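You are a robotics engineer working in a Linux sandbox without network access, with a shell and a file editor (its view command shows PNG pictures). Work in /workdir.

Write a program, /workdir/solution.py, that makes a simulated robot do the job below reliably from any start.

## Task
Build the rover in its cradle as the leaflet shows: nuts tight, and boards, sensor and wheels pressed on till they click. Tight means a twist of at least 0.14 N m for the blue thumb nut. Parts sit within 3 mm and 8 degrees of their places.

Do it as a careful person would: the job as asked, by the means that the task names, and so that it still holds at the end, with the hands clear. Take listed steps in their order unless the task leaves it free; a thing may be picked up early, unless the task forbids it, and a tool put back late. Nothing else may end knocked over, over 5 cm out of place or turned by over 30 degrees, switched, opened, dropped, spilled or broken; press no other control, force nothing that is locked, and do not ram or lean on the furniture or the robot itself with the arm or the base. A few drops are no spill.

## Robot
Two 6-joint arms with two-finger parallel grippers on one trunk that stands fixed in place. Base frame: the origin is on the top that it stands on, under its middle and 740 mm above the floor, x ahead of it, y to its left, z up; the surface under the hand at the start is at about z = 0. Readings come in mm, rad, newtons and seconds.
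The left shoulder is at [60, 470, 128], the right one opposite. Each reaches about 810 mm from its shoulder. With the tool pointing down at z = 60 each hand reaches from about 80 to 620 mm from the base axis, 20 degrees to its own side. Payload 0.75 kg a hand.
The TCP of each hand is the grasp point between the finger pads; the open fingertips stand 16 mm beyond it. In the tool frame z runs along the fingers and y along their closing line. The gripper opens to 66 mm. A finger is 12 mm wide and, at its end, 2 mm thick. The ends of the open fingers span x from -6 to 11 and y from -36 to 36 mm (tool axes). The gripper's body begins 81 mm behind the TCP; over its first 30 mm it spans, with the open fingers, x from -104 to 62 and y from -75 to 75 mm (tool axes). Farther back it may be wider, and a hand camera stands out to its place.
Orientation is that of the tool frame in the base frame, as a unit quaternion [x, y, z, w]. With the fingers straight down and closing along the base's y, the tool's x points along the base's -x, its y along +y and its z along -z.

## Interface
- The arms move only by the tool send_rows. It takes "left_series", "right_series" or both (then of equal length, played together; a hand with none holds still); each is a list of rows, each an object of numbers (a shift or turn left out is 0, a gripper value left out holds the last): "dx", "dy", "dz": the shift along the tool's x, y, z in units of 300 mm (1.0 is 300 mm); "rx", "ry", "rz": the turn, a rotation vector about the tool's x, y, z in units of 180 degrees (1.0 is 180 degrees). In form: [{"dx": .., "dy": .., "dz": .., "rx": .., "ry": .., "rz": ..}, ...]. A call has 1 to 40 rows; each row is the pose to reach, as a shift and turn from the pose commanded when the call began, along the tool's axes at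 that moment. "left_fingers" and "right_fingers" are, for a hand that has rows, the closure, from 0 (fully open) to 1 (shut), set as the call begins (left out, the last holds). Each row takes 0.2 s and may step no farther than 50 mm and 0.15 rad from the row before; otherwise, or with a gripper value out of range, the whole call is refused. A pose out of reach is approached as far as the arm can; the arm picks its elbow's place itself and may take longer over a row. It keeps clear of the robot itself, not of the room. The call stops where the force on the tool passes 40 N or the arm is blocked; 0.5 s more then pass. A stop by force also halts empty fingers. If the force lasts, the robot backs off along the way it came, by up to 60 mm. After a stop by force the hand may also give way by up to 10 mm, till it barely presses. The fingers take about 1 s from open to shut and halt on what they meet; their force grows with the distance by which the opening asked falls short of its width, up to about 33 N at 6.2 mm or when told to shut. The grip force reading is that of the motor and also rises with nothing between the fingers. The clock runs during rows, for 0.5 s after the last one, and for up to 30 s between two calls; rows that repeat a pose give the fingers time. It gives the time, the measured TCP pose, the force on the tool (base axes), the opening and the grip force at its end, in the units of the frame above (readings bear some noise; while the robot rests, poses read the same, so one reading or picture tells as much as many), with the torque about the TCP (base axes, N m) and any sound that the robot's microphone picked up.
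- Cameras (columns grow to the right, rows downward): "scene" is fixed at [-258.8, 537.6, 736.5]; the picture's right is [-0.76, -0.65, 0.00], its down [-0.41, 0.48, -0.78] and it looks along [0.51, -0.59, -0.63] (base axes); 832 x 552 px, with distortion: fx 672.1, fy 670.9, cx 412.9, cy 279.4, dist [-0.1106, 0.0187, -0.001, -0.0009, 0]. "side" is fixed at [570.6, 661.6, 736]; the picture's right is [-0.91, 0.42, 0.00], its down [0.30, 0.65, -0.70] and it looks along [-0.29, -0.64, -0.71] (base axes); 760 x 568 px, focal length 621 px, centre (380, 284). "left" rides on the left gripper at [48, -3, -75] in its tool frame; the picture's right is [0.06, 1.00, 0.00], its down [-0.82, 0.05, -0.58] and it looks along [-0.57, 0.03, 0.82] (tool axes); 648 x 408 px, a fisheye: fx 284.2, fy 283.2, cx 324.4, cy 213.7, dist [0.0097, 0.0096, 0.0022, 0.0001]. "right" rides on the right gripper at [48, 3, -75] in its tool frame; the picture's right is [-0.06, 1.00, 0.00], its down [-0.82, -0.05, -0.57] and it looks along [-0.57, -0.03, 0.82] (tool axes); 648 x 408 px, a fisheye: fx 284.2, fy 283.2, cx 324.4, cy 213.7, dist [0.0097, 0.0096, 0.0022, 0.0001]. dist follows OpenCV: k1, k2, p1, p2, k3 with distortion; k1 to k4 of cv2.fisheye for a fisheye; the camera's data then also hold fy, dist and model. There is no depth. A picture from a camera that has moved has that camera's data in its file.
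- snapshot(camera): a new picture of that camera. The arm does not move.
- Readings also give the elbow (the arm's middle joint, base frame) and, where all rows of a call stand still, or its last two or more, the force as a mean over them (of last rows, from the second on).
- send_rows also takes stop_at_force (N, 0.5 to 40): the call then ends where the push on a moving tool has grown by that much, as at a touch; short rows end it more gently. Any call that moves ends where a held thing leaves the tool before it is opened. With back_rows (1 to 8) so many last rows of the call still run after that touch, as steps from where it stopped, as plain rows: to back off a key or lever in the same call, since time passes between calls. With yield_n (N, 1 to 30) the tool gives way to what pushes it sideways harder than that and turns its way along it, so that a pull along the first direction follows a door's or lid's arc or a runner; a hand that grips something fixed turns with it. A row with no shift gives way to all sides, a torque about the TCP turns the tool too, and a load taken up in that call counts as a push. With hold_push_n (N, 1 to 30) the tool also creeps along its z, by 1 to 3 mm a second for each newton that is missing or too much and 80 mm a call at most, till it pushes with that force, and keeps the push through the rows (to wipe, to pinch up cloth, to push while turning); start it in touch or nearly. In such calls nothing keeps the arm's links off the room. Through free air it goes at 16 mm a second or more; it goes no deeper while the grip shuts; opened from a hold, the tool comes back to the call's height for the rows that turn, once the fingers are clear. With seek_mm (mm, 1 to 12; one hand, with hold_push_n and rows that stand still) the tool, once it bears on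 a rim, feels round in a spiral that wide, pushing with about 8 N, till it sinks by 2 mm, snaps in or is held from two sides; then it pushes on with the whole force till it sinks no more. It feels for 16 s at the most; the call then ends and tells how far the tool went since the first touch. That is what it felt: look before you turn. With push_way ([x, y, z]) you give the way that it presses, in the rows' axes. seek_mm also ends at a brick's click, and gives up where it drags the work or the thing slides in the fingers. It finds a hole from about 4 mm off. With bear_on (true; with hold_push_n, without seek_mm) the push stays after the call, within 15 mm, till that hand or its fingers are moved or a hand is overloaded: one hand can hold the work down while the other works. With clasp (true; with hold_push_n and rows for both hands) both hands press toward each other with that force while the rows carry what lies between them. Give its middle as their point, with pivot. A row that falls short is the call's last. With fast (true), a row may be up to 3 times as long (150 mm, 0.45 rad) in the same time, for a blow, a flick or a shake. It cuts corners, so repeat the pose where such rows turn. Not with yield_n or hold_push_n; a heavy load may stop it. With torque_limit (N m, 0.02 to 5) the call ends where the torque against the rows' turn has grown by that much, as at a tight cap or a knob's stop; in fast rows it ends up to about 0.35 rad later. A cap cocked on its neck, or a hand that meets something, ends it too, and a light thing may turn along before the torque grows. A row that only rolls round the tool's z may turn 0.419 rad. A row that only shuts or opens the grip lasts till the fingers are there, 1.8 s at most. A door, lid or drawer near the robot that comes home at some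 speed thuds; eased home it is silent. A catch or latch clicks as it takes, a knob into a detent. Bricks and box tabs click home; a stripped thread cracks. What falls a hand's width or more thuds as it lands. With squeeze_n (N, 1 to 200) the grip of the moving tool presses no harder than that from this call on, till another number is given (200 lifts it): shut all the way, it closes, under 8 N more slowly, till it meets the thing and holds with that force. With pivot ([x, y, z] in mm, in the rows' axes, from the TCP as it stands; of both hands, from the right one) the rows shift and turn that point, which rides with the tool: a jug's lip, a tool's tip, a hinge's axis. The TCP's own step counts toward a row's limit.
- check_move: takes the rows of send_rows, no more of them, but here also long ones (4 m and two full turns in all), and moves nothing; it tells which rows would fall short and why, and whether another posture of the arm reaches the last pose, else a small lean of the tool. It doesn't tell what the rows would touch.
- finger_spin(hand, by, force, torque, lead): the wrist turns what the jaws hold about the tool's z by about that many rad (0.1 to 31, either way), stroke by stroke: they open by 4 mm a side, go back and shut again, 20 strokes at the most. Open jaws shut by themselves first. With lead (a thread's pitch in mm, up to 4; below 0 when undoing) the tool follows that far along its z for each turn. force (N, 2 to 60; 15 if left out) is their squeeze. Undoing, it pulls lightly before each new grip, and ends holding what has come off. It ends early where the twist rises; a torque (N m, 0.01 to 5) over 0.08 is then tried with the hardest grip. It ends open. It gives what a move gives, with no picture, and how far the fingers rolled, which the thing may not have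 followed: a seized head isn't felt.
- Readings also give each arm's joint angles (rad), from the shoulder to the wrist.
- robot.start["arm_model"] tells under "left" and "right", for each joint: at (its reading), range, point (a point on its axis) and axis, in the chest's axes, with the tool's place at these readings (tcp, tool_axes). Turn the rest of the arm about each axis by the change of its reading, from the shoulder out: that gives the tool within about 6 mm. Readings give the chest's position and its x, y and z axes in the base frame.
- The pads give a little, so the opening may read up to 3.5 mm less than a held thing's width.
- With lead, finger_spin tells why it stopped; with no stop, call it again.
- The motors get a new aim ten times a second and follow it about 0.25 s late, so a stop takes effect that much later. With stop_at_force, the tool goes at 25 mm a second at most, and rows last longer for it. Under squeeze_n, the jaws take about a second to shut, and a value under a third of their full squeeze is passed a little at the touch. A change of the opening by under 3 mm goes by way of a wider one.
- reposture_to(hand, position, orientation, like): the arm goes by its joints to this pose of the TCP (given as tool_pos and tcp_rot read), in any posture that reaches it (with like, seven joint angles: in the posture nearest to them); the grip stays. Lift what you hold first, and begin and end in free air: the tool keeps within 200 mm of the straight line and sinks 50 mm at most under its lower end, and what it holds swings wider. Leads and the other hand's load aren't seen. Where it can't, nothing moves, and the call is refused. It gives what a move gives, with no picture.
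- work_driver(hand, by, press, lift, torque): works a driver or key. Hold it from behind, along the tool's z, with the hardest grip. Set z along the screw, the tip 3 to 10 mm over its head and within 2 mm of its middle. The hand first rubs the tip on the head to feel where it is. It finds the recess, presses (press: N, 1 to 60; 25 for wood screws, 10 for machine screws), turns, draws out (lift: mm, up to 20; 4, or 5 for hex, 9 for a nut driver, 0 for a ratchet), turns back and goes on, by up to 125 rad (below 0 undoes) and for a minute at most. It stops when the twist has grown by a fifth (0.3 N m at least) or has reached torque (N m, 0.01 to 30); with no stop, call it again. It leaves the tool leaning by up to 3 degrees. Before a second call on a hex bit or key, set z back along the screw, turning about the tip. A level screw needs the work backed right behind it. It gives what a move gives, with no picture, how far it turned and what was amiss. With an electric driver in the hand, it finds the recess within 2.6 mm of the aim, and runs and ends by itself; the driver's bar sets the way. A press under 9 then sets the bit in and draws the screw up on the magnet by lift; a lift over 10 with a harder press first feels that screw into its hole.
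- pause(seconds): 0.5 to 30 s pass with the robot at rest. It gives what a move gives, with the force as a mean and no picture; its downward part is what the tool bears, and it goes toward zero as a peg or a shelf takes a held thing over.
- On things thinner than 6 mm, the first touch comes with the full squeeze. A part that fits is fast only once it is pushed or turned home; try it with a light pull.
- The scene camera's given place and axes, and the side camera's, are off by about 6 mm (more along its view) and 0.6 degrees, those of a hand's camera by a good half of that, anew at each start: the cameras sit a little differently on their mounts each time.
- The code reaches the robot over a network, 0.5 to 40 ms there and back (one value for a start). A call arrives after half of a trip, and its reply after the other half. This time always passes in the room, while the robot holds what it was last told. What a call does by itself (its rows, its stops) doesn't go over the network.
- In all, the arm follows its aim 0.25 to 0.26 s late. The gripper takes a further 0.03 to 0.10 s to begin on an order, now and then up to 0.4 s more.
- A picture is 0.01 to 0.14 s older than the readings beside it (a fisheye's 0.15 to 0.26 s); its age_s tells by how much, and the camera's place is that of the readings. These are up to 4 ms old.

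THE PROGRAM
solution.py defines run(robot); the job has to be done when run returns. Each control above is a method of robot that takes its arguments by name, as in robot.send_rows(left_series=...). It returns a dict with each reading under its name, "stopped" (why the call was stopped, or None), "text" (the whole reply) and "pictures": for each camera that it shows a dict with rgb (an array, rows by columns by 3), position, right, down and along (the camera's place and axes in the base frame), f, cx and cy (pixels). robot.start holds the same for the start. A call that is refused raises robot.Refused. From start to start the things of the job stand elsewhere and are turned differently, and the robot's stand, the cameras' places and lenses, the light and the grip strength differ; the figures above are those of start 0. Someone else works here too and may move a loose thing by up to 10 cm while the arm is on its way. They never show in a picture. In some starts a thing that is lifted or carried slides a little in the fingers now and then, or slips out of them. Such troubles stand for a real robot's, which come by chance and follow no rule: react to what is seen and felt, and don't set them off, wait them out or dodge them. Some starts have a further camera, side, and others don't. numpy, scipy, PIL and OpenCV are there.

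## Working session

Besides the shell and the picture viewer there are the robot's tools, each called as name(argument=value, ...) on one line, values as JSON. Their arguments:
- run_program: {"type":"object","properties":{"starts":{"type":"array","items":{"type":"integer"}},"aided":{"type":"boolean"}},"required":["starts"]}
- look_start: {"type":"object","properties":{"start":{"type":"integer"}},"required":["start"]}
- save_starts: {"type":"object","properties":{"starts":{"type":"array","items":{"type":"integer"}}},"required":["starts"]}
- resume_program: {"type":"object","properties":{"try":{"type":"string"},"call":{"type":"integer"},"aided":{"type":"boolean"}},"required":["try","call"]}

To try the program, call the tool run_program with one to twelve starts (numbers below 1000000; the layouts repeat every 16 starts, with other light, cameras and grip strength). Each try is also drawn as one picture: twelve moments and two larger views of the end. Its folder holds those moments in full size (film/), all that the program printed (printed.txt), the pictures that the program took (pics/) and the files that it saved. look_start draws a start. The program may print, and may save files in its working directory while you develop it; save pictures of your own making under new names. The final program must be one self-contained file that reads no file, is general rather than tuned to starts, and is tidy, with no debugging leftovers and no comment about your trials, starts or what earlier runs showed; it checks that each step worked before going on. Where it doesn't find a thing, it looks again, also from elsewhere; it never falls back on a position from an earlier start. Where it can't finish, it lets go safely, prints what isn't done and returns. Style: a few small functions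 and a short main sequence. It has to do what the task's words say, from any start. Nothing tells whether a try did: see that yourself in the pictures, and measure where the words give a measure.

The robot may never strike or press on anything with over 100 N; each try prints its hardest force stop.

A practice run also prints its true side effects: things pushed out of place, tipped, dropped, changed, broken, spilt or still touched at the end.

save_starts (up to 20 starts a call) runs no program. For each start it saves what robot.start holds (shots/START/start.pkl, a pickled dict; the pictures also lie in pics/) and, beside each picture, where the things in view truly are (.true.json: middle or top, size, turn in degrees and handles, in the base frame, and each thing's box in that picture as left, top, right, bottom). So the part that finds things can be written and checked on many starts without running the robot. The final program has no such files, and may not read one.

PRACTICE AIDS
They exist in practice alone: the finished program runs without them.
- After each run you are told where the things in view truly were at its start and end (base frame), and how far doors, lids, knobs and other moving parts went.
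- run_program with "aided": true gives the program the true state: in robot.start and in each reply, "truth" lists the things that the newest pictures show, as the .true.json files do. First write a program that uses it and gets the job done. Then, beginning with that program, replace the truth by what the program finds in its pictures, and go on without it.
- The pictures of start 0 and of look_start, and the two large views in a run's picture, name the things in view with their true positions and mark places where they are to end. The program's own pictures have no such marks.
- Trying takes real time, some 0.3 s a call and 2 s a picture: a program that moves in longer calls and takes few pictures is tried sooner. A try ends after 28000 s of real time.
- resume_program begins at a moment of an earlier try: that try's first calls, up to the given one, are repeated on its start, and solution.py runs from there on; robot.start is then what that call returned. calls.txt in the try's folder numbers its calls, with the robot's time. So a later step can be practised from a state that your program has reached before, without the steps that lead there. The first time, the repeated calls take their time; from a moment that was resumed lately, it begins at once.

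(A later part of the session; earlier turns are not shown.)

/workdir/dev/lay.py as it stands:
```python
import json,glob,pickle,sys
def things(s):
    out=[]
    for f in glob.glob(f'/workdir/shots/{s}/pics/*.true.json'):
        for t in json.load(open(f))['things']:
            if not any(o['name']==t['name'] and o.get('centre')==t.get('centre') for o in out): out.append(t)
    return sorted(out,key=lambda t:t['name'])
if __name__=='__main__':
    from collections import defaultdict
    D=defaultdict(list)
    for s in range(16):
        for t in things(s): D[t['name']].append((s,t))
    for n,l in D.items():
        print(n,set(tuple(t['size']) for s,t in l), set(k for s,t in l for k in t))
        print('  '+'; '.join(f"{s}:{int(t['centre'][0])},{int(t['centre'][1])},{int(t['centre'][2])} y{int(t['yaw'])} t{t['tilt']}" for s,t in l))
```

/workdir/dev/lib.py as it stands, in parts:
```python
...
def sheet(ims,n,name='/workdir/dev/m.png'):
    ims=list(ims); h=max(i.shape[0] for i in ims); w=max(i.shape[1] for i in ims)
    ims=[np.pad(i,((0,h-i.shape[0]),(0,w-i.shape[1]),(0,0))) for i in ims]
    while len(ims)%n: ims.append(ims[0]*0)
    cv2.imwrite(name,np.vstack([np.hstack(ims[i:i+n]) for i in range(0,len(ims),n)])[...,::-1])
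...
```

```bash
cd /workdir/dev; cat src/5_bench.py src/6_plan.py src/7_skills.py
```

```text
# ---------------------------------------------------------------- the bench

TRAVEL_HEIGHT = 140
FURNITURE, CRADLE = furniture(), cradle()
SURVEY = [(210, 55), (210, 110), (210, 5), (440, 15), (470, 52), (450, 88)]    # distance and bearing from a shoulder
CALIBRATION = [(420, -35), (300, -15, 0, 30), (260, -15, 90), (240, -30, 160), (260, 0, 20), (260, -15, -90),
               (300, -15, -20, -30), (250, -30)]


def calibrate(arms, sightings):
    """Set the arms' joint offsets and camera mounts so that all sightings of the chassis agree. Gives its pose."""
    mounts, (_, _, first, _) = [arm.mount for arm in arms], sightings[0]
    yaw = np.arctan2(first.pose[1, 0], first.pose[0, 0])
    weights = [np.linalg.cholesky(inv(inv(match.information) + inv(doubt(.8, .25)))).T for _, _, match, _ in sightings]
    spread = np.tile(np.repeat([.05, .05, .6, .006], 3), 2)

    def adopt(x):
        for arm, mount, own in zip(arms, mounts, x[3:].reshape(2, 12)):
            arm.offsets, arm.mount = own[:6], pose(own[6:9], own[9:]) @ mount
        return pose((*first.pose[:2, 3] + x[:2], PLATE_HEIGHT), (0, 0, yaw + x[2]))

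    def errors(x):
        plate = adopt(x)
        return np.concatenate([x[3:] / spread] + [
            weight @ difference(arm.forward(reading + arm.offsets) @ arm.mount @ inv(camera) @ match.pose, plate)
            for (arm, reading, match, camera), weight in zip(sightings, weights)])

    solution = least_squares(errors, np.zeros(27), loss="soft_l1", x_scale="jac")
    if np.median(abs(solution.fun)) > 1.5:
        raise Setback("the views of the chassis do not agree")
    return adopt(solution.x)


class Bench:
    """What is known of the work place, and the ways to move about in it."""

    def __init__(self, robot, parts):
        self.robot, self.loose = robot, list(parts)
        self.rover, self.leaflet = chassis(), leaflet()
        self.arms = [Arm(robot, side) for side in SIDES]
        self.busy = self.plate = None

    def things(self, but=None):
        return [(FURNITURE, np.eye(4))] + [(part.shape, part.pose) for part in (self.rover, self.leaflet, *self.loose)
                                           if part.pose is not None and part is not but]

    def clearance(self, points, but=None, most=60):
        cradles = [] if self.plate is None else [(CRADLE, self.plate)]
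        return min(points[:, 2].min() + 2, *(shape.gap(T, points, most) for shape, T in cradles + self.things(but)))

    def room(self, arm, route, most=30):
        """The least clearance of the hand and its load along a route through joint angles."""
        points = np.vstack(hand_points(66))[::3]
        if arm.part:
            points = np.vstack([points, apply(arm.hold, arm.part.shape.points[::5])])
        return min(self.clearance(apply(arm.forward(q), points), arm.part, most)
                   for a, b in zip(route, route[1:]) for q in np.linspace(a, b, 2 + int(abs(a - b).max() / .1))[1:])

    def travel(self, arm, T):
        """Take the tool up, across and down to T, with the other arm out of the way."""
        if self.busy not in (arm, None):
            self.park(self.busy)
        self.busy = arm
        rise, fall = (shift(z=max(TRAVEL_HEIGHT - U[2, 3], 0)) @ U for U in (arm.aim, T))
        first, last = arm.inverse(rise), arm.inverse(fall)
        routes = [first, last], [first, *[np.r_[q[0], -.35, 1.95, 0, 1.54, q[5]] for q in (first, last)], last]
        rooms = [self.room(arm, route) for route in routes]
        pace = 1 if max(rooms) >= 30 else 30
        arm.move(arm.line(rise) + [q for angles in routes[np.argmax(rooms)][1:] for q in arm.leg(angles, pace)] +
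                 arm.leg(last, 2) + arm.line(T))

    def park(self, arm):
        self.busy = None
        self.travel(arm, shift(300, arm.side * 420, 220) @ DOWN)
        self.busy = None

    def look_from(self, arm, poses):
        """A view from the first of the tool poses that is safe, or else from where the hand is."""
        for angles in map(arm.inverse, poses):
            if arm.allows(angles) and self.room(arm, [angles] * 2, 60) >= 60:
                self.travel(arm, arm.forward(angles))
                break
        return arm.look()

    def look_at(self, arm, point, roll=0):
        stands = (310, 5), (310, -5), (330, -15), (380, -25), (420, -35)
        return self.look_from(arm, [arm.gaze(point, *stand, roll) for stand in stands])

    def views(self, askew=0):
        for arm, (distance, bearing) in product(self.arms, SURVEY):
            point = apply(pose(arm.shoulder) @ turn(z=-arm.side * (bearing + askew)), (distance, 0, -arm.shoulder[2]))
            yield self.look_at(arm, point, 4 * askew)

    def prepare(self):
        """Find the chassis, and calibrate both arms on it."""
        for arm in self.arms:
            arm.restart(self.robot.start)
            self.park(arm)
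            arm.find_fingers()
        matches = (best(view.find(self.rover, (), doubt(20, 5))) for askew in (0, 15) for view in self.views(askew))
        found = next((match.pose for match in matches if match.score > .5), None)
        if found is None:
            raise Setback("the chassis was not found")
        sightings = []
        for arm, stand in product(self.arms, CALIBRATION):
            view = self.look_from(arm, [arm.gaze(found[:3, 3], *stand)])
            match = best(view.find(self.rover, (), doubt(20, 5)))
            if match.score > .5:
                sightings.append((arm, arm.reading, match, view.camera))
        self.plate = self.rover.pose = calibrate(self.arms, sightings)
        for arm in self.arms:
            arm.aimed = arm.aimed + arm.offsets

    def survey(self):
        """Find the leaflet and the loose parts."""
        views = list(self.views())
        places = [shift(x, y) for x in range(300, 700, 20) for y in range(-300, 301, 30)]
        self.leaflet.pose = best(view.refine(self.leaflet, [view.likeness(self.leaflet, T, ()) for T in places], (),
                                             doubt((20, 20, 1), (.2, .2, 5))) for view in views[4::6]).pose
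        self.spot(self.loose, views)

    def spot(self, parts, views):
        """Give each of the parts the best match in the views that no other part has."""
        others = self.things()
        matches = [(match, part) for part in parts for view in views
                   for match in view.find(part, others, doubt(8, (5, 5, 10)) if part.name == "deck" else doubt((8, 8, 1.5), (.5, .5, 10))) if match.score > .4]
        for match, part in sorted(matches, key=lambda pair: -pair[0].score):
            taken = any(norm((other.pose - match.pose)[:2, 3]) < 20 for other in self.loose if other.pose is not None)
            side = apply(inv(self.plate), match.pose[:3, 3])[1] * part.seat[1, 3]
            if part.pose is None and not taken and (side >= 0 or len(parts) == 1):
                part.pose = match.pose
                if (self.plate @ part.seat)[:3, 2] @ part.pose[:3, 2] < -.5:
                    part.pose = part.pose @ shift(z=19.2) @ turn(y=180)

    def search(self, part):
        """Find a part anew: first around where it was, then all over the table."""
        last, part.pose = part.pose, None
        if last is not None:
            arm = min(self.arms, key=lambda arm: norm(arm.shoulder - last[:3, 3]))
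            self.spot([part], [self.look_at(arm, last[:3, 3] * (1, 1, 0), roll) for roll in (-60, 60)])
        for askew in (0, 15, -15):
            if part.pose is None:
                self.spot([part], list(self.views(askew)))
        if part.pose is None:
            raise Setback("it is nowhere to be seen")


# ---------------------------------------------------------------- planning

@dataclass
class Hold:
    """An arm's grip (the tool's pose in the part's frame) on a part that has a certain pose."""
    arm: Arm
    grip: np.ndarray
    pose: np.ndarray
    cost: float


def total(holds):
    return sum(hold.cost for hold in holds)


def awkwardness(bench, arm, part, T):
    """How unwelcome it is to hold the part with the tool at T."""
    angles = arm.inverse(T)
    lean = np.degrees(norm(difference(arm.forward(angles), T)[3:]))
    slant = np.degrees(np.arccos(np.clip(-T[2, 2], -1, 1)))
    if not arm.allows(angles) or lean > 3 or slant > 52:
        return np.inf
    tips, body = hand_points(min(round(part.width) + 10, 66))
    near = bench.clearance(apply(T, tips), part, 12)
    far = min(bench.clearance(apply(shift(z=lift) @ T, body), part, 40) for lift in (0, 60, 120))
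    if near < -1 or far < 5:
        return np.inf
    return (slant / 12) ** 2 + 2 * lean + 30 / (near + 2) + 80 / far + .5 / angles[2] + (angles[5] / 2.8) ** 8


def holds(bench, part, T):
    """For each arm and grip, the holds at all poses of the part that are like T."""
    likes = [T @ turn(z=angle) for angle in part.turns]
    return [[Hold(arm, grip, like, awkwardness(bench, arm, part, like @ grip)) for like in likes]
            for arm, grip in product(bench.arms, part.grips())]


def carry(sources, targets):
    """The best pair of holds that share arm and grip."""
    return min(([min(group, key=lambda hold: hold.cost) for group in pair] for pair in zip(sources, targets)), key=total)


def free_spots(bench, part):
    """Places on the table with room for the part, nearest to both arms first."""
    size = norm(part.shape.points[:, :2], axis=1).max()
    spots = [(x, y) for x in range(100, 420, 40) for y in range(-220, 221, 40)
             if bench.clearance(np.c_[arc(x, y, size), np.full(24, 20)], part) > 20
             and all(norm(T[:2, 3] - (x, y)) > size + 45 for _, T in bench.things(part))]
    return sorted(spots, key=lambda spot: max(norm(arm.shoulder[:2] - spot) for arm in bench.arms))


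def plan(bench, part):
    """The holds that bring the part to its seat: two, or four by way of a free place."""
    sources, targets = holds(bench, part, part.pose), holds(bench, part, bench.plate @ part.seat @ shift(z=part.travel))
    stops = []
    while True:
        if not stops and total(carry(sources, targets)) > 35:
            stops = [holds(bench, part, shift(*spot) @ turn(z=yaw) @ part.rests[0])
                     for spot, yaw in product(free_spots(bench, part)[:5], range(0, 360 // len(part.turns), 45))]
        route = min([carry(sources, targets)] + [carry(sources, stop) + carry(stop, targets) for stop in stops], key=total)
        if np.isinf(total(route)):
            raise Setback("no arm can bring it to its place")
        barred = [hold for hold in route if not hold.arm.may_reach(hold.pose @ hold.grip)]
        if not barred:
            return route
        for hold in barred:
            hold.cost = np.inf


# ---------------------------------------------------------------- handling

Z = np.array([0., 0, 1])


def sight(bench, arm, part, widest):
    """Place a loose part by a new picture from close by."""
    view, others = arm.look(), bench.things(part)
    match = view.fit(part.shape, part.pose, doubt((3, 3, 1), (1, 1, 3)), others, widest)
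    if match.score < .45:
        raise Setback("it is not where it was")
    part.pose = match.pose


def straddle(bench, arm, part, grip):
    """Line the open fingers up over the part by sight, and lower them around it."""
    bias, over, way = np.zeros(6), grip @ shift(z=-15), (part.pose @ grip)[:3, 2]
    for _ in range(4):
        arm.approach(moved(part.pose @ over, bias), way)
        sight(bench, arm, part, 8)
        bias += (difference(arm.aim, arm.tool) - bias) * .7
        error = difference(inv(part.pose @ over) @ arm.tool, np.eye(4))
        log("pick", error, bias)
        if norm(error[:2]) < 1.3 and norm(error[3:]) < .03:
            break
    arm.move(arm.line(arm.aim @ shift(z=15 - error[2]), 3))


def pick(bench, arm, part, grip):
    bench.travel(arm, part.pose @ grip @ shift(z=-60))
    arm.open(part.width + 18)
    sight(bench, arm, part, 16)
    straddle(bench, arm, part, grip)
    arm.open(0)
    log("closed", difference(arm.tool, part.pose @ grip), arm.opening)
    if abs(arm.opening - part.width + 1.5) > 4:
        raise Setback("the fingers missed it")
    slip = difference(inv(arm.tool) @ part.pose, inv(grip)) * (1, 0, 1, 0, 1, 0)
    arm.part, arm.hold = part, moved(inv(grip), slip)
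    arm.first_hold = arm.hold
    arm.move(arm.line(arm.aim @ shift(z=-50), 7))


def measure(bench, arm, widest=8):
    """Place the held part and the rover by one new picture. Gives the part's pose in its seat's frame."""
    view, part = arm.look(), arm.part
    held = view.fit(part.shape, arm.tool @ arm.first_hold, doubt((1.5, .7, 1), (1, 2, 1), arm.tool), bench.things(part), widest,
                    arm.tool @ arm.hold)
    if held.score < .35:
        raise Setback("it is not in the fingers")
    part.pose, arm.hold = held.pose, inv(arm.tool) @ held.pose
    rover = view.fit(bench.rover.shape, bench.plate, doubt((2, 2, .7), (.2, .2, .7)), bench.things(bench.rover), widest,
                     bench.rover.pose)
    if rover.score < .35:
        raise Setback("the rover is not where it was")
    bench.rover.pose = rover.pose
    miss = difference(inv(rover.pose @ part.seat) @ held.pose, np.eye(4))
    log("miss", miss, held.score, rover.score, difference(arm.hold, arm.first_hold), arm.force)
    return miss


def insert(bench, arm):
    part = arm.part
    way = -(bench.plate @ part.seat)[:3, 2]

    def above(gap):
        return bench.rover.pose @ part.seat @ shift(z=part.travel + gap) @ inv(arm.hold)

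    bench.travel(arm, above(15))
    measure(bench, arm, 16)
    bias, gap = np.zeros(6), 5
    for attempt in range(12):
        arm.approach(moved(above(gap), bias), way)
        miss = measure(bench, arm)
        bias, gap = bias + (difference(arm.aim, arm.tool) - bias) * (.7 if attempt else 1), 2
        if norm(miss[:2]) + abs(miss[5]) * part.shape.radii.max() / 2 < .45 + .08 * attempt:
            arm.move(arm.leg(arm.aimed + arm.nudge(way) * (miss[2] - part.travel + 3.5), 6))
            log("dipped")
            miss = measure(bench, arm)
            if miss[2] > part.travel - 2:
                arm.press(5 * way, .012)
                log("shaken")
                miss = measure(bench, arm)
            if miss[2] < part.travel - 2:
                break
    else:
        raise Setback("it does not go in")
    while miss[2] > 4:
        arm.move(arm.line(pose(way * min(miss[2] - 1, 8)) @ arm.aim, 2))
        last, miss = miss, measure(bench, arm)
        if last[2] - miss[2] < 1:
            break
    arm.press(10 * way, .012)
    log("pressed")
    return measure(bench, arm)


def stroke(bench, arm, nut, angle, squeeze, torque):
    """Take a new grip on a nut on its stud and turn it by the angle. Tells whether the torque was reached first."""
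    grip = shift(z=19) @ DOWN @ shift(-1.5)
    arm.move(arm.roll(-angle / 2))
    sight(bench, arm, nut, 8)
    nut.pose = pose(nut.pose[:3, 3], (0, 0, np.arctan2(-arm.aim[1, 0], -arm.aim[0, 0])))
    error = difference(arm.tool, nut.pose @ grip)
    log("regrip", error, nut.pose[:3, 3])
    if norm(error[:3]) > 2.2 or norm(error[3:]) > .06:
        straddle(bench, arm, nut, grip)
    arm.open(0, squeeze)
    reached = arm.twist(angle / 2, torque)
    arm.open(nut.width + 11)
    if reached:
        arm.settle()
    return reached


def tighten(bench, arm):
    nut = arm.part
    arm.open(nut.width + 11)
    if not any(stroke(bench, arm, nut, 5.4, 20, .12) for _ in range(12)):
        raise Setback("it does not run down")
    if not any(stroke(bench, arm, nut, 1.2, 200, torque) for torque in (.28, .24, .2)):
        raise Setback("it does not come tight")
    nut.seat = nut.seat @ shift(z=-THREAD)


def release(arm):
    arm.open(arm.part.width + 6)
    arm.part = None
    arm.move(arm.line(shift(z=35) @ arm.aim, 6))


def set_down(bench, arm, T):
    bench.travel(arm, shift(z=15) @ T @ inv(arm.hold))
    arm.move(arm.line(shift(z=(T - arm.tool @ arm.hold)[2, 3] - 2) @ arm.aim, 2))
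    arm.part.pose = arm.tool @ arm.hold
    release(arm)


def fit_part(bench, part):
    while True:
        carry, *more = plan(bench, part)
        log(part.name, carry.arm.name, carry.cost, len(more), rotvec(carry.grip @ DOWN) * 57.3)
        part.pose = carry.source
        pick(bench, carry.arm, part, carry.grip)
        if not more:
            break
        set_down(bench, carry.arm, carry.target)
    part.seat = inv(bench.plate) @ carry.target @ shift(z=-part.travel)
    log("SAVE")
    insert(bench, carry.arm)
    release(carry.arm)
    bench.loose.remove(part)
    bench.rover.shape = bench.rover.shape.joined(part.shape, part.seat)
    carry.arm.look()
    log("SAVE")
```

```bash
cd /workdir/dev; cat ex.py; cat dbg.py; cat ed.py; cat build.sh
```

```text
from dbg import *
def servo(bench,arm):
    part = arm.part
    way = -(bench.plate @ part.seat)[:3, 2]
    def above(gap):
        return bench.rover.pose @ part.seat @ shift(z=part.travel + gap) @ inv(arm.hold)
    bench.travel(arm, above(15))
    measure(bench, arm, 16)
    bias, gap = np.zeros(6), 5
    for attempt in range(12):
        arm.approach(moved(above(gap), bias), way)
        miss = measure(bench, arm)
        bias, gap = bias + (difference(arm.aim, arm.tool) - bias) * (.7 if attempt else 1), 2
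        if norm(miss[:2]) + abs(miss[5]) * part.shape.radii.max() / 2 < .45 + .08 * attempt: break
    arm.move(arm.leg(arm.aimed + arm.nudge(way) * (miss[2] - part.travel + 3.5), 6))
    measure(bench,arm)
    return way
def grab(b,part):
    while True:
        if b.busy: b.park(b.busy)
        for a in b.arms: a.open(part.width+18)
        s,t,*more=plan(b,part); log(part.name, s.arm.name, s.cost,t.cost, len(more), rotvec(s.grip @ DOWN) * 57.3)
        part.pose=s.pose; pick(b,s.arm,part,s.grip)
        if not more: break
        set_down(b,s.arm,t.pose)
    part.seat = inv(b.plate) @ t.pose @ shift(z=-part.travel)
    return s.arm
def fetch(b,p):
    try: return grab(b,p)
    except Setback as e: log(e); b.search(p); return grab(b,p)
def see(b,a,p):
    v=a.look(); m=v.fit(p.shape,p.pose,doubt(2,2),b.things(p),8); p.pose=m.pose; r=v.fit(b.rover.shape,b.rover.pose,doubt(2,.3),b.things(b.rover),8)
    log(difference(inv(r.pose@p.seat)@m.pose,np.eye(4)),m.score,inv(a.tool)[:3]@m.pose[:,3])
def refresh(b):
    K={p.name:p for p in kit()}
    for p in b.loose:
        for k in ('shape','seat','travel','handle','width','pitches'): setattr(p,k,getattr(K[p.name],k))
    for a in b.arms: a.signs=np.array([-a.side,1,1,-a.side,1,-a.side])
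def done(b,a,p):
    release(a); b.loose.remove(p); b.rover.shape=b.rover.shape.joined(p.shape,p.seat); a.look(); log('SAVE')
def tr(b,n): return [(t['centre'],t['yaw'],t['tilt'],t['foot_top_z']) for t in b.robot.truth if n in t['name'] and t['centre'][2]>30]
def creep(b,a,way,n,d=1.,pic=True):
    for k in range(n):
        load=a.jacobian(a.aimed)[:3].T@way/STIFFNESS
        a.send(list(np.linspace(a.command,a.command+load*d,4)[1:])+[a.command+load*d]*2)
        log(k,a.tool[:3,3],np.array(a.reply[a.name+'_mean force']))
        if a.reply.get('heard'): return
import os,sys,time,pickle
os.environ['OMP_NUM_THREADS']='1'; os.environ['OPENBLAS_NUM_THREADS']='1'
import rover
from rover import *
np.set_printoptions(suppress=True,precision=2,linewidth=200)
LOOKS=[]; 
_look=Arm.look
def look(self):
    v=_look(self); v.n=len(LOOKS)
    LOOKS.append(dict(hand=self.name,reading=self.reading,opening=self.opening,camera=v.camera,tool=self.tool,call=self.robot.n,picture={k:x for k,x in v.picture.items() if k!='rgb'}))
    return v
Arm.look=look
class Spy:
    def __init__(s,r): s.r=r; s.start=r.start; s.Refused=r.Refused; s.n=0; s.truth=r.start.get('truth'); s.t=0
    def __getattr__(s,name):
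        def f(**k):
            o=getattr(s.r,name)(**k); s.n+=1; s.truth=o.get('truth') or s.truth; s.t=o.get('time_s',s.t)
            extra={k:v for k,v in o.items() if not k.startswith(('left_','right_','chest','text','time_s','pictures','truth','stops so','stopped in')) and 'allow a turn' not in k and v is not None}
            if extra and name not in('snapshot','check_move'): print('  !',s.n,name,extra)
            return o
        return f
import glob,json
from lib import sheet,up
def load(run):
    L=pickle.load(open(f'/workdir/runs/{run}/looks.pkl','rb')); F=sorted((f for f in glob.glob(f'/workdir/runs/{run}/pics/*.png') if '/000_' not in f and f.endswith(('left.png','right.png'))),key=lambda f:int(os.path.basename(f).split('_')[0]))
    for l,f in zip(L,F[-len(L):]): l['file']=f
    return L
def picture(l): return dict(l['picture'],rgb=cv2.imread(l['file'])[...,::-1])
def view_of(l,arm=None):
    if arm: arm.reading=l['reading']; tool=arm.tool; cam=tool@arm.mount
    else: tool,cam=l['tool'],l['camera']
    return View(picture(l),cam,[(fingers(round(l['opening'])),tool)])
def draw(v,items,k=1,crop=None,others=(),gamma=.75,at=None):
    im=up((255*(v.picture['rgb']/255)**gamma).astype('uint8'),k); allp=[]
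    for i,(sh,T) in enumerate(items):
        w,px,n,st=v.outline(sh,T,[x for j,x in enumerate(items) if j!=i]+list(others))
        if not len(w): continue
        off,cl=v.edge_offsets(px,n,st,2); allp.append(px)
        for p,o,c in zip(px,off,cl): cv2.circle(im,tuple(int(round(16*((x+.5)*k-.5))) for x in p),8,(0,255,0) if abs(o)<1 and c>.2 else (255,0,255),-1,cv2.LINE_AA,4)
    if crop:
        c=at if at is not None else (allp[0].min(0)+allp[0].max(0))/2 if allp else v.centre
        im=cv2.getRectSubPix(im,(int(crop[0]*k),int(crop[1]*k)),(float(round(c[0]*k))+.5,float(round(c[1]*k))+.5))
    return im
import lay
def offline(run,first=12):
    L=load(run); arms=[Arm(None,s) for s in SIDES]; A={a.name:a for a in arms}; S=[]
    for a in arms:
        ms=[]
        for l in [l for l in L if l['hand']==a.name][:3]:
            v=view_of(l,a); v.blinds=[]; m=v.fit(fingers(66),a.tool,doubt(4,.35),(),24); m.pose=inv(m.pose)@v.camera; ms.append(m)
        a.mount=best(ms).pose; print(a.name,[(round(float(m.score),2),inv(m.pose)[:3,3].round(1).tolist()) for m in ms])
    for l in L[first:]:
        a=A[l['hand']]; v=view_of(l,a); m=best(v.find(chassis(),(),doubt(20,5)))
        print(round(m.score,2),end=' ')
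        if m.score>.5: S.append((a,l['reading'],m,v.camera))
    C=calibrate(arms,S); print('\nchassis',C[:3,3],rotvec(C)[2]*57.3,[np.degrees(a.offsets) for a in arms])
    r=np.array([difference(a.forward(q+a.offsets)@a.mount@inv(c)@m.pose,C) for a,q,m,c in S])*[1,1,1,57,57,57]; print('res',r.std(0),[inv(a.mount)[:3,3] for a in arms])
    return L,A,C
STATE={}
def fmt(x):
    if isinstance(x,np.ndarray):
        if x.shape==(6,): x=x*[1,1,1,57.3,57.3,57.3]
        return '['+' '.join(f'{v:.1f}' for v in x.ravel())+']'
    return f'{x:.2f}' if isinstance(x,float) else str(x)
def log(*a):
    b=STATE.get('b'); r=b.robot if b else None
    if isinstance(a[0],str) and a[0]=='SAVE' and r:
        for o in (b,*b.arms): o.robot=None
        pickle.dump(b,open(f'state{r.n}.pkl','wb'))
        for o in (b,*b.arms): o.robot=r
    print(f'{r.n}/{len(LOOKS)-1}' if r else '',*map(fmt,a))
rover.log=log
_fit=View.fit
def fit(self,shape,*a,**k):
    m=_fit(self,shape,*a,**k)
    if hasattr(self,'n') and sys._getframe(1).f_code.co_name!='refine': LOOKS[self.n].setdefault('fits',[]).append((shape,m.pose,m.score))
    return m
View.fit=fit
def session(robot,body,state=None):
    sys.stdout=open("log.txt","w",buffering=1); robot=Spy(robot); t=time.time()
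    if state:
        b=pickle.load(open(f'/workdir/runs/{state[0]}/state{state[1]}.pkl','rb')); robot.n=state[1]
        for o in (b,*b.arms): o.robot=robot
    else: b=Bench(robot,kit())
    STATE['b']=b
    try: body(b)
    except Exception:
        import traceback; traceback.print_exc(file=sys.stdout,limit=-3)
    finally: pickle.dump(LOOKS,open('looks.pkl','wb')); print('real',round(time.time()-t),'cpu',round(time.process_time()))
def show(run,idx,k=1,crop=None,n=3,lines=True):
    L=load(run); ims=[]
    for i in idx:
        v=view_of(L[i]); last={id(s):(s,T) for s,T,_ in sorted(L[i].get('fits',[]),key=lambda f:f[2])}
        im=np.ascontiguousarray(draw(v,list(last.values()) if lines else [],k,crop,at=v.centre-[0,35])); cv2.putText(im,str(i),(3,14),0,.5,(255,255,0)); ims.append(im)
    sheet(ims,n)
import os
def sub(p,*pairs):
    p='/workdir/dev/src/'+[f for f in os.listdir('/workdir/dev/src') if f.startswith(str(p))][0]; s=open(p).read()
    for a,b in zip(pairs[::2],pairs[1::2]):
        assert s.count(a)==1,(a,s.count(a)); s=s.replace(a,b)
    open(p,'w').write(s); os.system('/workdir/dev/build.sh')
def between(p,a,b,new):
    p='/workdir/dev/src/'+[f for f in os.listdir('/workdir/dev/src') if f.startswith(str(p))][0]; s=open(p).read()
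    i=s.index(a); j=s.index(b,i+1) if b else len(s)
    open(p,'w').write(s[:i]+new+s[j:]); os.system('/workdir/dev/build.sh')
#!/bin/sh
cd /workdir/dev; cat src/*.py > rover.py
```

```bash
cd /workdir; cat dev/lib.py | head -110; cat dev/lay.py; ls runs; cat runs/035_start3/log.txt | cut -c1-220 | head -90
```

```text
import numpy as np, os, sys, time, pickle, cv2
from scipy.spatial.transform import Rotation as Ro
np.set_printoptions(suppress=True,precision=2,linewidth=200)
DOWN=np.diag([-1.,1,-1])
def rot(v): return Ro.from_rotvec(v).as_matrix()
def rvec(R): return Ro.from_matrix(R).as_rotvec()
def rx(a): return rot([np.radians(a),0,0])
def ry(a): return rot([0,np.radians(a),0])
def rz(a): return rot([0,0,np.radians(a)])
def pose(p=(0,0,0),R=np.eye(3)):
    T=np.eye(4); T[:3,:3]=R; T[:3,3]=p; return T
inv=np.linalg.inv
def app(T,P): return np.asarray(P)@T[:3,:3].T+T[:3,3]
SH={'left':np.array([60,470,128.]),'right':np.array([60,-470,128.])}
def campose(c): return pose(c['position'],Ro.from_matrix(np.array([c['right'],c['down'],c['along']]).T).as_matrix())
def stretch(h,p,R): return np.linalg.norm(np.array(p)-199.75*R[:,2]-SH[h])
class Arm:
    def __init__(s,robot,name):
        s.r=robot; s.n=name; s.log=[]
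        o=robot.start if name+'_tool_pos' in robot.start else robot.pause(seconds=0.5)
        s.read(o); s.cp=s.p.copy(); s.cR=s.R.copy()
    def read(s,o):
        s.o=o; s.p=np.array(o[s.n+'_tool_pos']); s.R=Ro.from_quat(o[s.n+'_tcp_rot']).as_matrix()
        s.f=np.array(o[s.n+'_force']); s.q=np.array(o[s.n+'_joint angles']); s.w=o[s.n+'_grip_width']
    def rows(s,poses):
        return [dict(zip(('dx','dy','dz','rx','ry','rz'),map(float,np.r_[s.cR.T@(np.array(p)-s.cp)/300,rvec(s.cR.T@R)/np.pi]))) for p,R in poses]
    def line(s,p,R,step=30,p0=None,R0=None):
        p0=s.cp if p0 is None else p0; R0=s.cR if R0 is None else R0
        d=np.array(p,float)-p0; w=rvec(R@R0.T)
        n=int(max(np.linalg.norm(d)/step,np.linalg.norm(w)/0.14))+1
        return [(p0+d*k/n,rot(w*k/n)@R0) for k in range(1,n+1)]
    def play(s,poses,fingers=None,quiet=False,**kw):
        if fingers is not None: kw[s.n+'_fingers']=fingers
        o=s.r.send_rows(**{s.n+'_series':s.rows(poses)},**kw); s.read(o); s.cp=np.array(poses[-1][0],float); s.cR=poses[-1][1]
        extra={k:v for k,v in o.items() if not k.startswith(('left_','right_','chest','text','time_s','pictures','truth')) and 'allow a turn' not in k and v is not None}
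        if not quiet or extra: print(s.n[0],o['time_s'],np.round(s.cp,1),'err',s.p-s.cp,np.degrees(rvec(s.R@s.cR.T)),'F',s.f,'w',s.w,extra or '')
        if o['stopped'] or any('out of reach' in k for k in o): s.cp=s.p.copy(); s.cR=s.R.copy()
        return o
    def go(s,p,R=None,step=30,hold=0,**kw):
        R=s.cR if R is None else R
        return s.play(s.line(p,R,step)+[(p,R)]*hold,**kw)
    def snap(s,tag='',cam=None):
        o=s.r.snapshot(camera=cam or s.n); c=o['pictures'][cam or s.n]
        c=dict(c,tag=tag,hand=s.n,cam=cam or s.n,truth=o.get('truth'),p=s.p,R=s.R,q=s.q,w=s.w,cp=s.cp,cR=s.cR)
        s.log.append(c); return c
    def save(s): pickle.dump(s.log,open(s.n+'.pkl','wb'))
def proj(c,P):
    P=np.asarray(P,float); x,y,z=P[...,0],P[...,1],P[...,2]
    r=np.hypot(x,y)+1e-9; t=np.arctan2(r,z); k=c['dist']; t2=t*t
    d=t*(1+t2*(k[0]+t2*(k[1]+t2*(k[2]+t2*k[3]))))/r
    return np.stack([c['f']*d*x+c['cx'],c['fy']*d*y+c['cy']],-1)
def rays(c,uv):
    uv=np.asarray(uv,float); x=(uv[...,0]-c['cx'])/c['f']; y=(uv[...,1]-c['cy'])/c['fy']; d=np.hypot(x,y)+1e-9; t=d.copy(); k=c['dist']
    for _ in range(12):
        t2=t*t; t=d/(1+t2*(k[0]+t2*(k[1]+t2*(k[2]+t2*k[3]))))
    return np.stack([np.sin(t)*x/d,np.sin(t)*y/d,np.cos(t)],-1)
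def sheet(ims,n,name='/workdir/dev/m.png'):
    ims=list(ims); h=max(i.shape[0] for i in ims); w=max(i.shape[1] for i in ims)
    ims=[np.pad(i,((0,h-i.shape[0]),(0,w-i.shape[1]),(0,0))) for i in ims]
    while len(ims)%n: ims.append(ims[0]*0)
    cv2.imwrite(name,np.vstack([np.hstack(ims[i:i+n]) for i in range(0,len(ims),n)])[...,::-1])
def up(im,k): return cv2.resize(np.ascontiguousarray(im),None,fx=k,fy=k,interpolation=cv2.INTER_CUBIC)
def wrap(a): return (a+180)%360-180
def azim(h,p): d=np.array(p)[:2]-SH[h][:2]; return np.degrees(np.arctan2(d[1],d[0]))
def split(R):
    z=-R[:,2]; ax=np.cross([0,0,1],z); n=np.linalg.norm(ax); t=ax/max(n,1e-9)*np.arctan2(n,z[2])
    Y=rot(-t)@R@DOWN.T
    return t,np.degrees(np.arctan2(Y[1,0],Y[0,0]))
def path(a,p,R,step=30):
    t0,y0=split(a.cR); t1,y1=split(R); p=np.array(p,float)
    y0=azim(a.n,a.cp)+wrap(y0-azim(a.n,a.cp)); y1=azim(a.n,p)+wrap(y1-azim(a.n,p))
    n=int(max(np.linalg.norm(p-a.cp)/step,(np.radians(abs(y1-y0))+np.linalg.norm(t1-t0))/0.14))+1
    return [(a.cp+(p-a.cp)*k/n,rot(t0+(t1-t0)*k/n)@rz(y0+(y1-y0)*k/n)@DOWN) for k in range(1,n+1)]
def travel(a,p,R,hold=2,**kw):
    P=path(a,p,R); P+=P[-1:]*hold
    for i in range(0,len(P),40): o=a.play(P[i:i+40],**kw)
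    return o
def view(a,c,yaw,pitch,dist,tag,**kw):
    R=rz(yaw)@ry(pitch)@DOWN
    p=np.array(c)-R@np.array([-.574,0,.819])*dist-R@np.array([48,0,-75])
    if stretch(a.n,p,R)>598 or abs(wrap(yaw-azim(a.n,p-200*R[:,2])))>165: print('skip',tag,yaw,pitch); return
    travel(a,p,R,**kw); return a.snap(tag)
def RY(a): return rot([0,a,0])
def RZ(a): return rot([0,0,a])
def fk(h,q):
    U=RZ(q[0])@RY(q[1]); F=U@RY(q[2]); R=F@RZ(q[3])@RY(q[4])@RZ(q[5])
    return pose(SH[h]+U@[59.55,0,300]+300*F[:,2]+199.75*R[:,2],R)
def ik(h,T):
    w=T[:3,3]-199.75*T[:3,2]-SH[h]; u=np.hypot(59.55,300); d=np.linalg.norm(w); k=np.arctan2(59.55,300)
    az=np.arctan2(w[1],w[0]); bend=np.arccos(np.clip((d*d-u*u-9e4)/(600*u),-1,1))
    a=np.arctan2(np.hypot(w[0],w[1]),w[2])-np.arctan2(300*np.sin(bend),u+300*np.cos(bend))-k
    e=bend+k
    return np.r_[az,a,e,Ro.from_matrix((RZ(az)@RY(a+e)).T@T[:3,:3]).as_euler('ZYZ')]
def jac(h,q):
    T=fk(h,q); J=[]
    for d in np.eye(6)*1e-5:
        U=fk(h,q+d); J.append(np.r_[U[:3,3]-T[:3,3],rvec(U[:3,:3]@T[:3,:3].T)]/1e-5)
    return np.array(J).T
def myq(h,q): return np.array(q)[[0,1,3,4,5,6]]*([1]*6 if h=='right' else [-1,1,1,-1,1,-1])
def sync(a,p,R):
    o=a.r.reposture_to(hand=a.n,position=list(map(float,p)),orientation=list(map(float,Ro.from_matrix(R).as_quat()))); a.read(o); a.cp=np.array(p,float); a.cR=R
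    return o
def qplay(a,qs,**kw):
    return a.play([(T[:3,3],T[:3,:3]) for T in [fk(a.n,q) for q in qs]],**kw)
import json,glob,pickle,sys
def things(s):
    out=[]
    for f in glob.glob(f'/workdir/shots/{s}/pics/*.true.json'):
        for t in json.load(open(f))['things']:
            if not any(o['name']==t['name'] and o.get('centre')==t.get('centre') for o in out): out.append(t)
    return sorted(out,key=lambda t:t['name'])
if __name__=='__main__':
    from collections import defaultdict
    D=defaultdict(list)
    for s in range(16):
        for t in things(s): D[t['name']].append((s,t))
    for n,l in D.items():
        print(n,set(tuple(t['size']) for s,t in l), set(k for s,t in l for k in t))
        print('  '+'; '.join(f"{s}:{int(t['centre'][0])},{int(t['centre'][1])},{int(t['centre'][2])} y{int(t['yaw'])} t{t['tilt']}" for s,t in l))
002_start1
003_start0
004_start10
005_start13
006_start13
007_start10
007_start3
007_start7
008_start10
008_start3
008_start7
009_start7
010_start7
011_start7
012_start7
013_start0
013_start1
013_start10
013_start4
014_start10
015_start10
016_start3
017_start3
018_start3
019_start3
020_start3
021_start3
022_start3
023_start3
024_start3
025_start3
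026_start3
027_start3
028_start3
029_start3
030_start3
031_start3
032_start3
033_start3
034_start3
035_start3
622/0 miss [-2.0 -0.4 21.5 -0.6 0.3 0.8] 0.98 0.89 [-0.2 -0.2 0.4 0.5 0.2 0.2] [-4.2 -7.8 -0.8]
624/1 miss [0.0 -2.4 10.1 -0.3 0.2 -0.2] 0.97 0.86 [-0.2 -0.2 0.4 0.5 0.3 0.2] [1.7 2.7 2.3]
626/2 miss [1.0 1.0 8.9 0.1 -0.2 -0.1] 0.97 0.86 [-0.2 -0.2 0.4 0.4 0.2 0.2] [-2.3 -5.5 0.0]
628/3 miss [-0.6 -0.5 7.1 0.0 -0.0 0.1] 0.96 0.86 [-0.2 -0.2 0.4 0.4 0.1 0.2] [2.1 3.0 1.7]
630/4 miss [-0.1 1.0 6.2 -0.0 -0.1 0.1] 0.94 0.88 [-0.2 -0.2 0.4 0.4 0.1 0.1] [1.2 2.2 1.0]
632/5 miss [-0.4 -1.1 9.7 -0.0 0.2 -0.2] 0.96 0.87 [-0.2 -0.2 0.4 0.4 0.2 0.2] [1.6 3.9 1.0]
634/6 miss [1.1 0.5 8.1 0.1 -0.1 0.2] 0.97 0.86 [-0.2 -0.2 0.4 0.4 0.2 0.2] [-0.1 -1.8 0.1]
636/7 miss [0.2 1.6 8.1 0.2 0.1 -0.1] 0.98 0.88 [-0.3 -0.2 0.4 0.4 0.3 0.2] [2.3 4.3 2.1]
638/8 miss [0.1 -0.5 8.3 -0.1 -0.1 -0.2] 0.98 0.87 [-0.3 -0.1 0.4 0.4 0.3 0.2] [3.9 6.1 1.2]
640/9 miss [-0.5 -0.7 3.3 -0.5 0.1 -0.2] 0.96 0.85 [-0.2 -0.1 0.4 0.4 0.3 0.2] [-3.9 -8.0 -1.2]
644/10 [-0.9 -0.4 1.3 0.2 1.4 0.0] 0.84 [4.4 0.2 50.8]
644/10 [([299.0, -11.0, 81.0], -91.0, 0, [71.0, 91.0])] [([300.0, -11.0, 71.0], -91.0, 0, [66.0, 76.0])]
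646/11 [-0.8 -0.5 0.9 -0.2 2.4 -0.3] 0.94 [1.8 -0.3 30.1]
647/11 0 [302.9 -13.2 99.0] [2.5 3.7 1.9]
648/11 1 [302.7 -14.0 98.6] [0.6 0.3 2.3]
  ! 649 send_rows {'heard': 'snap'}
649/11 2 [302.7 -13.9 96.5] [-2.8 -6.0 2.1]
650/11 0 [302.7 -13.8 96.3] [1.4 1.7 7.8]
651/11 1 [302.7 -13.8 96.3] [1.8 1.5 10.2]
652/11 2 [302.7 -13.8 96.3] [-1.5 -3.5 10.4]
653/11 3 [302.6 -14.0 96.4] [-1.0 -2.5 13.9]
654/11 4 [302.7 -13.9 96.4] [-0.7 -2.5 15.8]
655/11 5 [302.7 -13.9 96.3] [-1.6 -4.3 17.9]
656/11 6 [302.8 -13.8 96.3] [3.9 5.4 23.7]
657/11 7 [302.7 -13.9 96.3] [3.3 4.6 26.7]
658/11 8 [302.7 -13.9 96.2] [1.7 2.1 27.4]
659/11 9 [302.7 -13.9 96.2] [2.0 2.3 30.3]
[-0.08, -0.07, 0.08]
660/12 [-0.6 -0.2 -0.3 0.2 2.3 -0.2] 0.91 [1.1 1.8 25.3]
662/13 [-0.8 -0.2 -0.2 0.1 2.6 -0.2] 0.89 [0.9 1.2 45.5]
662/13 [([299.0, -11.0, 80.0], -91.0, 0, [70.0, 90.0])] [([300.0, -11.0, 71.0], -91.0, 0, [66.0, 76.0])]
665/14 pick [-1.3 0.1 -0.1 0.0 1.8 0.2] [0.0 -0.1 -0.3 0.1 0.2 0.1]
667/15 pick [0.5 -1.5 2.2 0.4 0.2 0.0] [0.4 1.2 1.4 0.5 0.0 0.2]
669/16 pick [-1.0 0.0 -0.7 -0.2 0.1 0.1] [-0.6 0.4 0.9 0.1 0.1 0.1]
  ! 672 send_rows {'heard': 'pop'}
673/17 miss [-0.5 0.3 3.9 0.2 -0.1 -0.1] 0.98 0.87 [0.6 -0.2 1.2 0.7 0.3 0.1] [1.9 2.6 -1.6]
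673/17 [([299.0, -10.0, 84.0], -91.0, 0, [74.0, 94.0])] [([300.0, -10.0, 74.0], -91.0, 0, [69.0, 79.0])] [([288.0, -10.0, 45.0], -90.0, 0, [17.0, 72.0])]
675/18 miss [-0.5 0.3 4.7 0.1 -0.1 -0.1] 0.98 0.84 [0.6 -0.2 1.2 0.7 0.3 0.2] [2.9 4.7 -1.4]
675/18 [([299.0, -10.0, 84.0], -91.0, 0, [74.0, 95.0])] [([300.0, -10.0, 75.0], -91.0, 0, [70.0, 80.0])] [([288.0, -10.0, 45.0], -90.0, 0, [17.0, 72.0])]
682/19 [-0.9 0.3 0.1 0.9 1.3 -0.2] 0.88 [4.0 0.4 48.5]
682/19 [([299.0, -10.0, 80.0], -91.0, 0, [70.0, 90.0])] [([300.0, -10.0, 71.0], -91.0, 0, [66.0, 76.0])]
684/20 [-0.8 0.1 -0.2 0.5 1.9 -0.3] 0.95 [0.6 1.4 29.5]
685/20 0 [302.2 -13.8 97.1] [-3.1 -5.6 -0.6]
686/20 1 [302.2 -13.2 96.5] [2.2 3.0 3.8]
687/20 2 [302.2 -13.3 96.4] [1.8 1.9 6.3]
688/20 3 [302.1 -13.6 96.5] [-0.4 -1.2 7.7]
689/20 4 [302.2 -13.6 96.5] [1.7 2.3 11.4]
690/20 5 [302.1 -13.5 96.4] [-0.6 -2.1 12.4]
691/20 6 [302.1 -13.5 96.4] [-0.1 -1.0 15.4]
692/20 7 [302.2 -13.4 96.4] [-0.4 -2.3 17.3]
693/20 8 [302.1 -13.5 96.3] [-2.0 -4.8 18.0]
694/20 9 [302.1 -13.5 96.3] [2.9 4.1 24.5]
695/20 10 [302.2 -13.5 96.2] [3.5 5.4 27.7]
696/20 11 [302.1 -13.7 96.1] [2.5 3.5 29.8]
697/21 [-1.2 -0.2 -0.4 0.3 2.2 -0.4] 0.92 [0.9 1.4 25.3]
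699/22 [-1.5 -0.7 -0.3 0.0 2.4 -0.5] 0.95 [0.9 0.4 44.4]
699/22 [([299.0, -11.0, 80.0], -91.0, 0, [70.0, 90.0])] [([299.0, -11.0, 71.0], -91.0, 0, [66.0, 76.0])]
702/23 pick [-1.7 -1.4 0.4 0.1 1.9 0.4] [-0.8 0.8 1.0 0.0 0.1 0.3]
704/24 pick [0.2 -0.2 1.0 0.1 0.2 -0.0] [-0.4 0.8 0.7 -0.0 0.2 0.1]
708/25 miss [-1.1 -1.1 4.5 -0.2 0.2 -0.3] 0.97 0.80 [-0.1 -0.2 0.3 0.5 0.2 0.2] [-0.5 -1.2 -3.4]
711/26 miss [-0.7 0.7 20.2 -0.0 -0.2 0.2] 0.95 0.74 [-0.1 -0.2 0.3 0.5 0.2 0.2] [1.6 3.2 2.1]
713/27 miss [-0.9 -2.4 9.6 -0.3 0.0 -0.3] 0.94 0.80 [-0.2 -0.2 0.4 0.5 0.2 0.2] [-4.0 -7.3 -1.5]
715/28 miss [2.1 2.3 8.0 0.4 -0.2 0.3] 0.96 0.74 [-0.1 -0.2 0.3 0.4 0.3 0.2] [4.0 5.7 1.5]
717/29 miss [-0.9 -0.7 8.3 0.0 0.1 -0.1] 0.95 0.79 [-0.1 -0.2 0.3 0.4 0.3 0.2] [2.0 3.2 0.5]
719/30 miss [0.6 0.6 8.4 0.2 -0.3 -0.0] 0.96 0.75 [-0.2 -0.1 0.4 0.4 0.2 0.2] [1.8 2.8 0.9]
721/31 miss [0.1 -1.4 8.2 -0.3 0.1 0.0] 0.94 0.73 [-0.2 -0.2 0.4 0.5 0.3 0.2] [1.0 0.8 1.6]
723/32 miss [-0.9 0.5 7.7 0.1 0.0 0.1] 0.96 0.81 [-0.2 -0.2 0.4 0.4 0.3 0.2] [0.8 2.7 1.2]
725/33 miss [0.5 1.1 8.5 0.1 0.1 0.1] 0.96 0.75 [-0.2 -0.2 0.4 0.4 0.3 0.2] [1.9 3.2 1.2]
727/34 miss [-0.2 -0.1 7.9 0.0 0.0 -0.3] 0.95 0.76 [-0.2 -0.2 0.4 0.4 0.4 0.2] [-1.9 -3.6 -0.7]
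729/35 miss [-0.4 -0.7 2.9 -0.5 0.2 -0.3] 0.99 0.86 [-0.2 -0.1 0.4 0.4 0.3 0.2] [-3.8 -7.8 -1.8]
733/36 [-0.8 -0.6 1.3 -0.1 1.2 -0.4] 0.90 [4.6 -1.1 50.1]
733/36 [([299.0, -11.0, 81.0], -91.0, 0, [71.0, 91.0])] [([300.0, -11.0, 72.0], -91.0, 0, [67.0, 77.0])]
735/37 [-0.9 -0.7 0.8 -0.2 2.6 -0.6] 0.95 [1.1 1.5 29.7]
736/37 0 [303.0 -14.1 99.8] [2.1 3.2 1.9]
737/37 1 [301.7 -14.5 97.9] [-2.0 -3.5 1.2]
738/37 2 [301.8 -14.5 96.5] [-2.0 -4.3 2.4]
739/37 3 [301.8 -14.7 96.5] [-2.4 -4.9 4.8]
740/37 4 [301.8 -14.8 96.4] [-1.7 -4.3 7.6]
741/37 5 [301.8 -14.7 96.4] [-2.3 -5.0 10.1]
742/37 6 [301.7 -14.9 96.4] [2.9 4.3 17.6]
743/37 7 [301.8 -14.7 96.4] [0.8 1.0 17.6]
744/37 8 [301.7 -14.8 96.3] [-2.2 -5.4 16.9]
745/37 9 [301.8 -14.8 96.3] [-1.4 -3.7 20.5]
746/37 10 [301.8 -14.8 96.2] [0.8 0.4 24.8]
747/37 11 [301.7 -14.8 96.2] [1.6 1.8 27.5]
748/38 [-0.9 -0.7 -0.4 -0.1 2.3 -0.7] 0.93 [0.3 2.3 25.3]
750/39 [-1.2 -0.5 0.1 0.6 1.8 -0.2] 0.87 [1.6 -0.5 46.1]
750/39 [([299.0, -11.0, 80.0], -91.0, 0, [70.0, 90.0])] [([300.0, -11.0, 71.0], -91.0, 0, [66.0, 76.0])]
real 192 cpu 13
```

View /workdir/start0/pics/000_side.png

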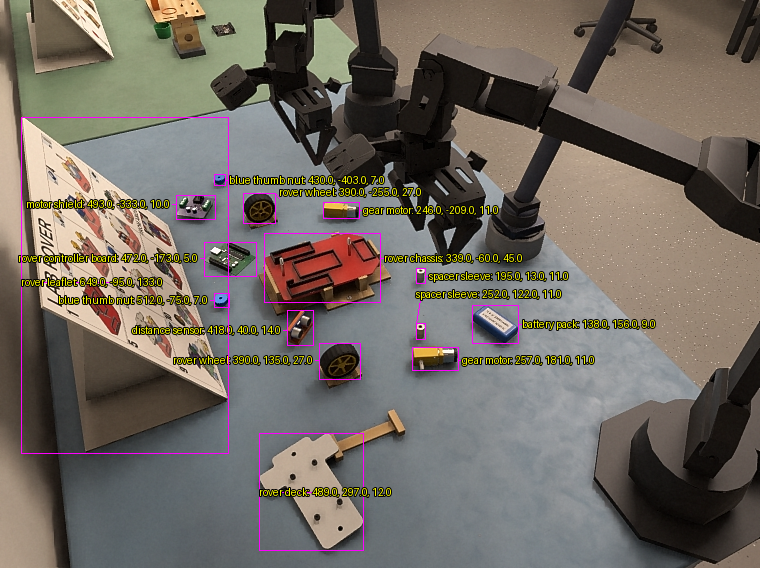

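```bash
cd /workdir; ls runs/004_start10/pics runs/003_start0/pics runs/002_start1/pics | head -60; cat shots/3/pics/000_scene.true.json | head -c 1500; python3 dev/lay.py | grep -A1 -E "^rover (wheel|chassis)"
```

```text
runs/002_start1/pics:
000_left.json
000_left.png
000_right.json
000_right.png
000_scene.json
000_scene.png
000_side.json
000_side.png

runs/003_start0/pics:
000_left.json
000_left.png
000_right.json
000_right.png
000_scene.json
000_scene.png
000_side.json
000_side.png
002_right.json
002_right.png
004_right.json
004_right.png
006_right.json
006_right.png
008_right.json
008_right.png
011_right.json
011_right.png
013_right.json
013_right.png
015_right.json
015_right.png
017_right.json
017_right.png
019_right.json
019_right.png
022_right.json
022_right.png
024_right.json
024_right.png
026_right.json
026_right.png

runs/004_start10/pics:
000_left.json
000_left.png
000_right.json
000_right.png
000_scene.json
000_scene.png
000_side.json
000_side.png
002_right.json
002_right.png
004_right.json
004_right.png
006_right.json
006_right.png
009_right.json
{"time_s": 0.0, "things": [{"name": "gear motor", "centre": [236.0, 207.0, 11.0], "size": [22.0, 65.0, 33.0], "yaw": -150.0, "tilt": 90, "foot_top_z": [0.0, 22.0], "box": [485, 222, 517, 237]}, {"name": "spacer sleeve", "centre": [113.0, -226.0, 11.0], "size": [13.0, 12.0, 23.0], "yaw": -28.0, "tilt": 0, "foot_top_z": [0.0, 23.0], "box": [304, 324, 313, 336]}, {"name": "gear motor", "centre": [86.0, -98.0, 11.0], "size": [22.0, 65.0, 33.0], "yaw": 31.0, "tilt": 90, "foot_top_z": [0.0, 22.0]}, {"name": "spacer sleeve", "centre": [302.0, -129.0, 11.0], "size": [13.0, 12.0, 23.0], "yaw": -116.0, "tilt": 0, "foot_top_z": [0.0, 23.0], "box": [416, 350, 424, 361]}, {"name": "battery pack", "centre": [397.0, 116.0, 9.0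], "size": [34.0, 68.0, 18.0], "yaw": -107.0, "tilt": 0, "foot_top_z": [0.0, 18.0], "box": [523, 281, 558, 315]}, {"name": "rover deck", "centre": [400.0, 319.0, 19.0], "size": [104.0, 140.0, 14.0], "yaw": -81.0, "tilt": 10, "foot_top_z": [0.0, 38.0], "box": [562, 210, 628, 267]}, {"name": "rover wheel", "centre": [340.0, 185.0, 27.0], "size": [56.0, 56.0, 20.0], "yaw": 0.0, "tilt": 90, "foot_top_z": [-5.0, 60.0], "box": [523, 242, 552, 269]}, {"name": "blue thumb nut", "centre": [26.0, -352.0, 7.0], "size": [22.0, 22.0, 13.0], "yaw": 151.0, "tilt": 0, "foot_top_z": [0.0, 13.0], "box": [221, 341, 234, 354]}, {"name": "rover wheel", "centre": [340.0, -205.0, 27.0], "size": [56.0, 56.0, 20.0], "yaw": 0.0, "tilt": 90, "foot_top_z": [-5.0, 60.0], "box": [392, 380, 423, 411rover chassis {(110.0, 173.0, 55.0)} {'yaw', 'foot_top_z', 'size', 'box', 'tilt', 'centre', 'name'}
  0:339,-60,45 y-90 t0; 1:339,-10,45 y-90 t0; 2:288,40,45 y-90 t0; 3:289,-10,45 y-90 t0; 4:339,-60,45 y-90 t0; 5:339,-60,45 y-90 t0; 6:289,40,45 y-90 t0; 7:289,-10,45 y-90 t0; 8:339,-60,45 y-90 t0; 9:339,-10,45 y-90 t0; 10:189,-10,45 y-90 t0; 11:188,40,45 y-90 t0; 12:339,-10,45 y-90 t0; 13:339,-10,45 y-90 t0; 14:339,-10,45 y-90 t0; 15:289,-60,45 y-90 t0
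--
rover wheel {(56.0, 56.0, 20.0)} {'yaw', 'foot_top_z', 'size', 'box', 'tilt', 'centre', 'name'}
  0:390,135,27 y0 t90; 0:390,-255,27 y0 t90; 1:390,185,27 y0 t90; 1:390,-205,27 y0 t90; 2:340,235,27 y0 t90; 2:340,-155,27 y0 t90; 3:340,185,27 y0 t90; 3:340,-205,27 y0 t90; 4:390,135,27 y0 t90; 4:390,-255,27 y0 t90; 5:390,135,27 y0 t90; 5:390,-255,27 y0 t90; 6:340,235,27 y0 t90; 6:340,-155,27 y0 t90; 7:340,185,27 y0 t90; 7:340,-205,27 y0 t90; 8:390,135,27 y0 t90; 8:390,-255,27 y0 t90; 9:390,185,27 y0 t90; 9:390,-205,27 y0 t90; 10:240,185,27 y0 t90; 10:240,-205,27 y0 t90; 11:240,235,27 y0 t90; 11:240,-155,27 y0 t90; 12:390,185,27 y0 t90; 12:390,-205,27 y0 t90; 13:390,185,27 y0 t90; 13:390,-205,27 y0 t90; 14:390,185,27 y0 t90; 14:390,-205,27 y0 t90; 15:340,135,27 y0 t90; 15:340,-255,27 y0 t90
```

```bash
cd /workdir; ls runs/004_start10/pics | grep png | tr '\n' ' '; cd dev; python3 -c "
from lib import *
import glob
F=sorted(glob.glob('../runs/004_start10/pics/*right.png'))[1:]
sheet([cv2.resize(cv2.imread(f)[...,::-1],None,fx=.5,fy=.5,interpolation=cv2.INTER_AREA) for f in F],4)"
```

```text
000_left.png 000_right.png 000_scene.png 000_side.png 002_right.png 004_right.png 006_right.png 009_right.png 011_right.png 013_right.png 017_left.png 019_left.png 022_left.png 024_left.png 026_left.png 028_left.png 
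```

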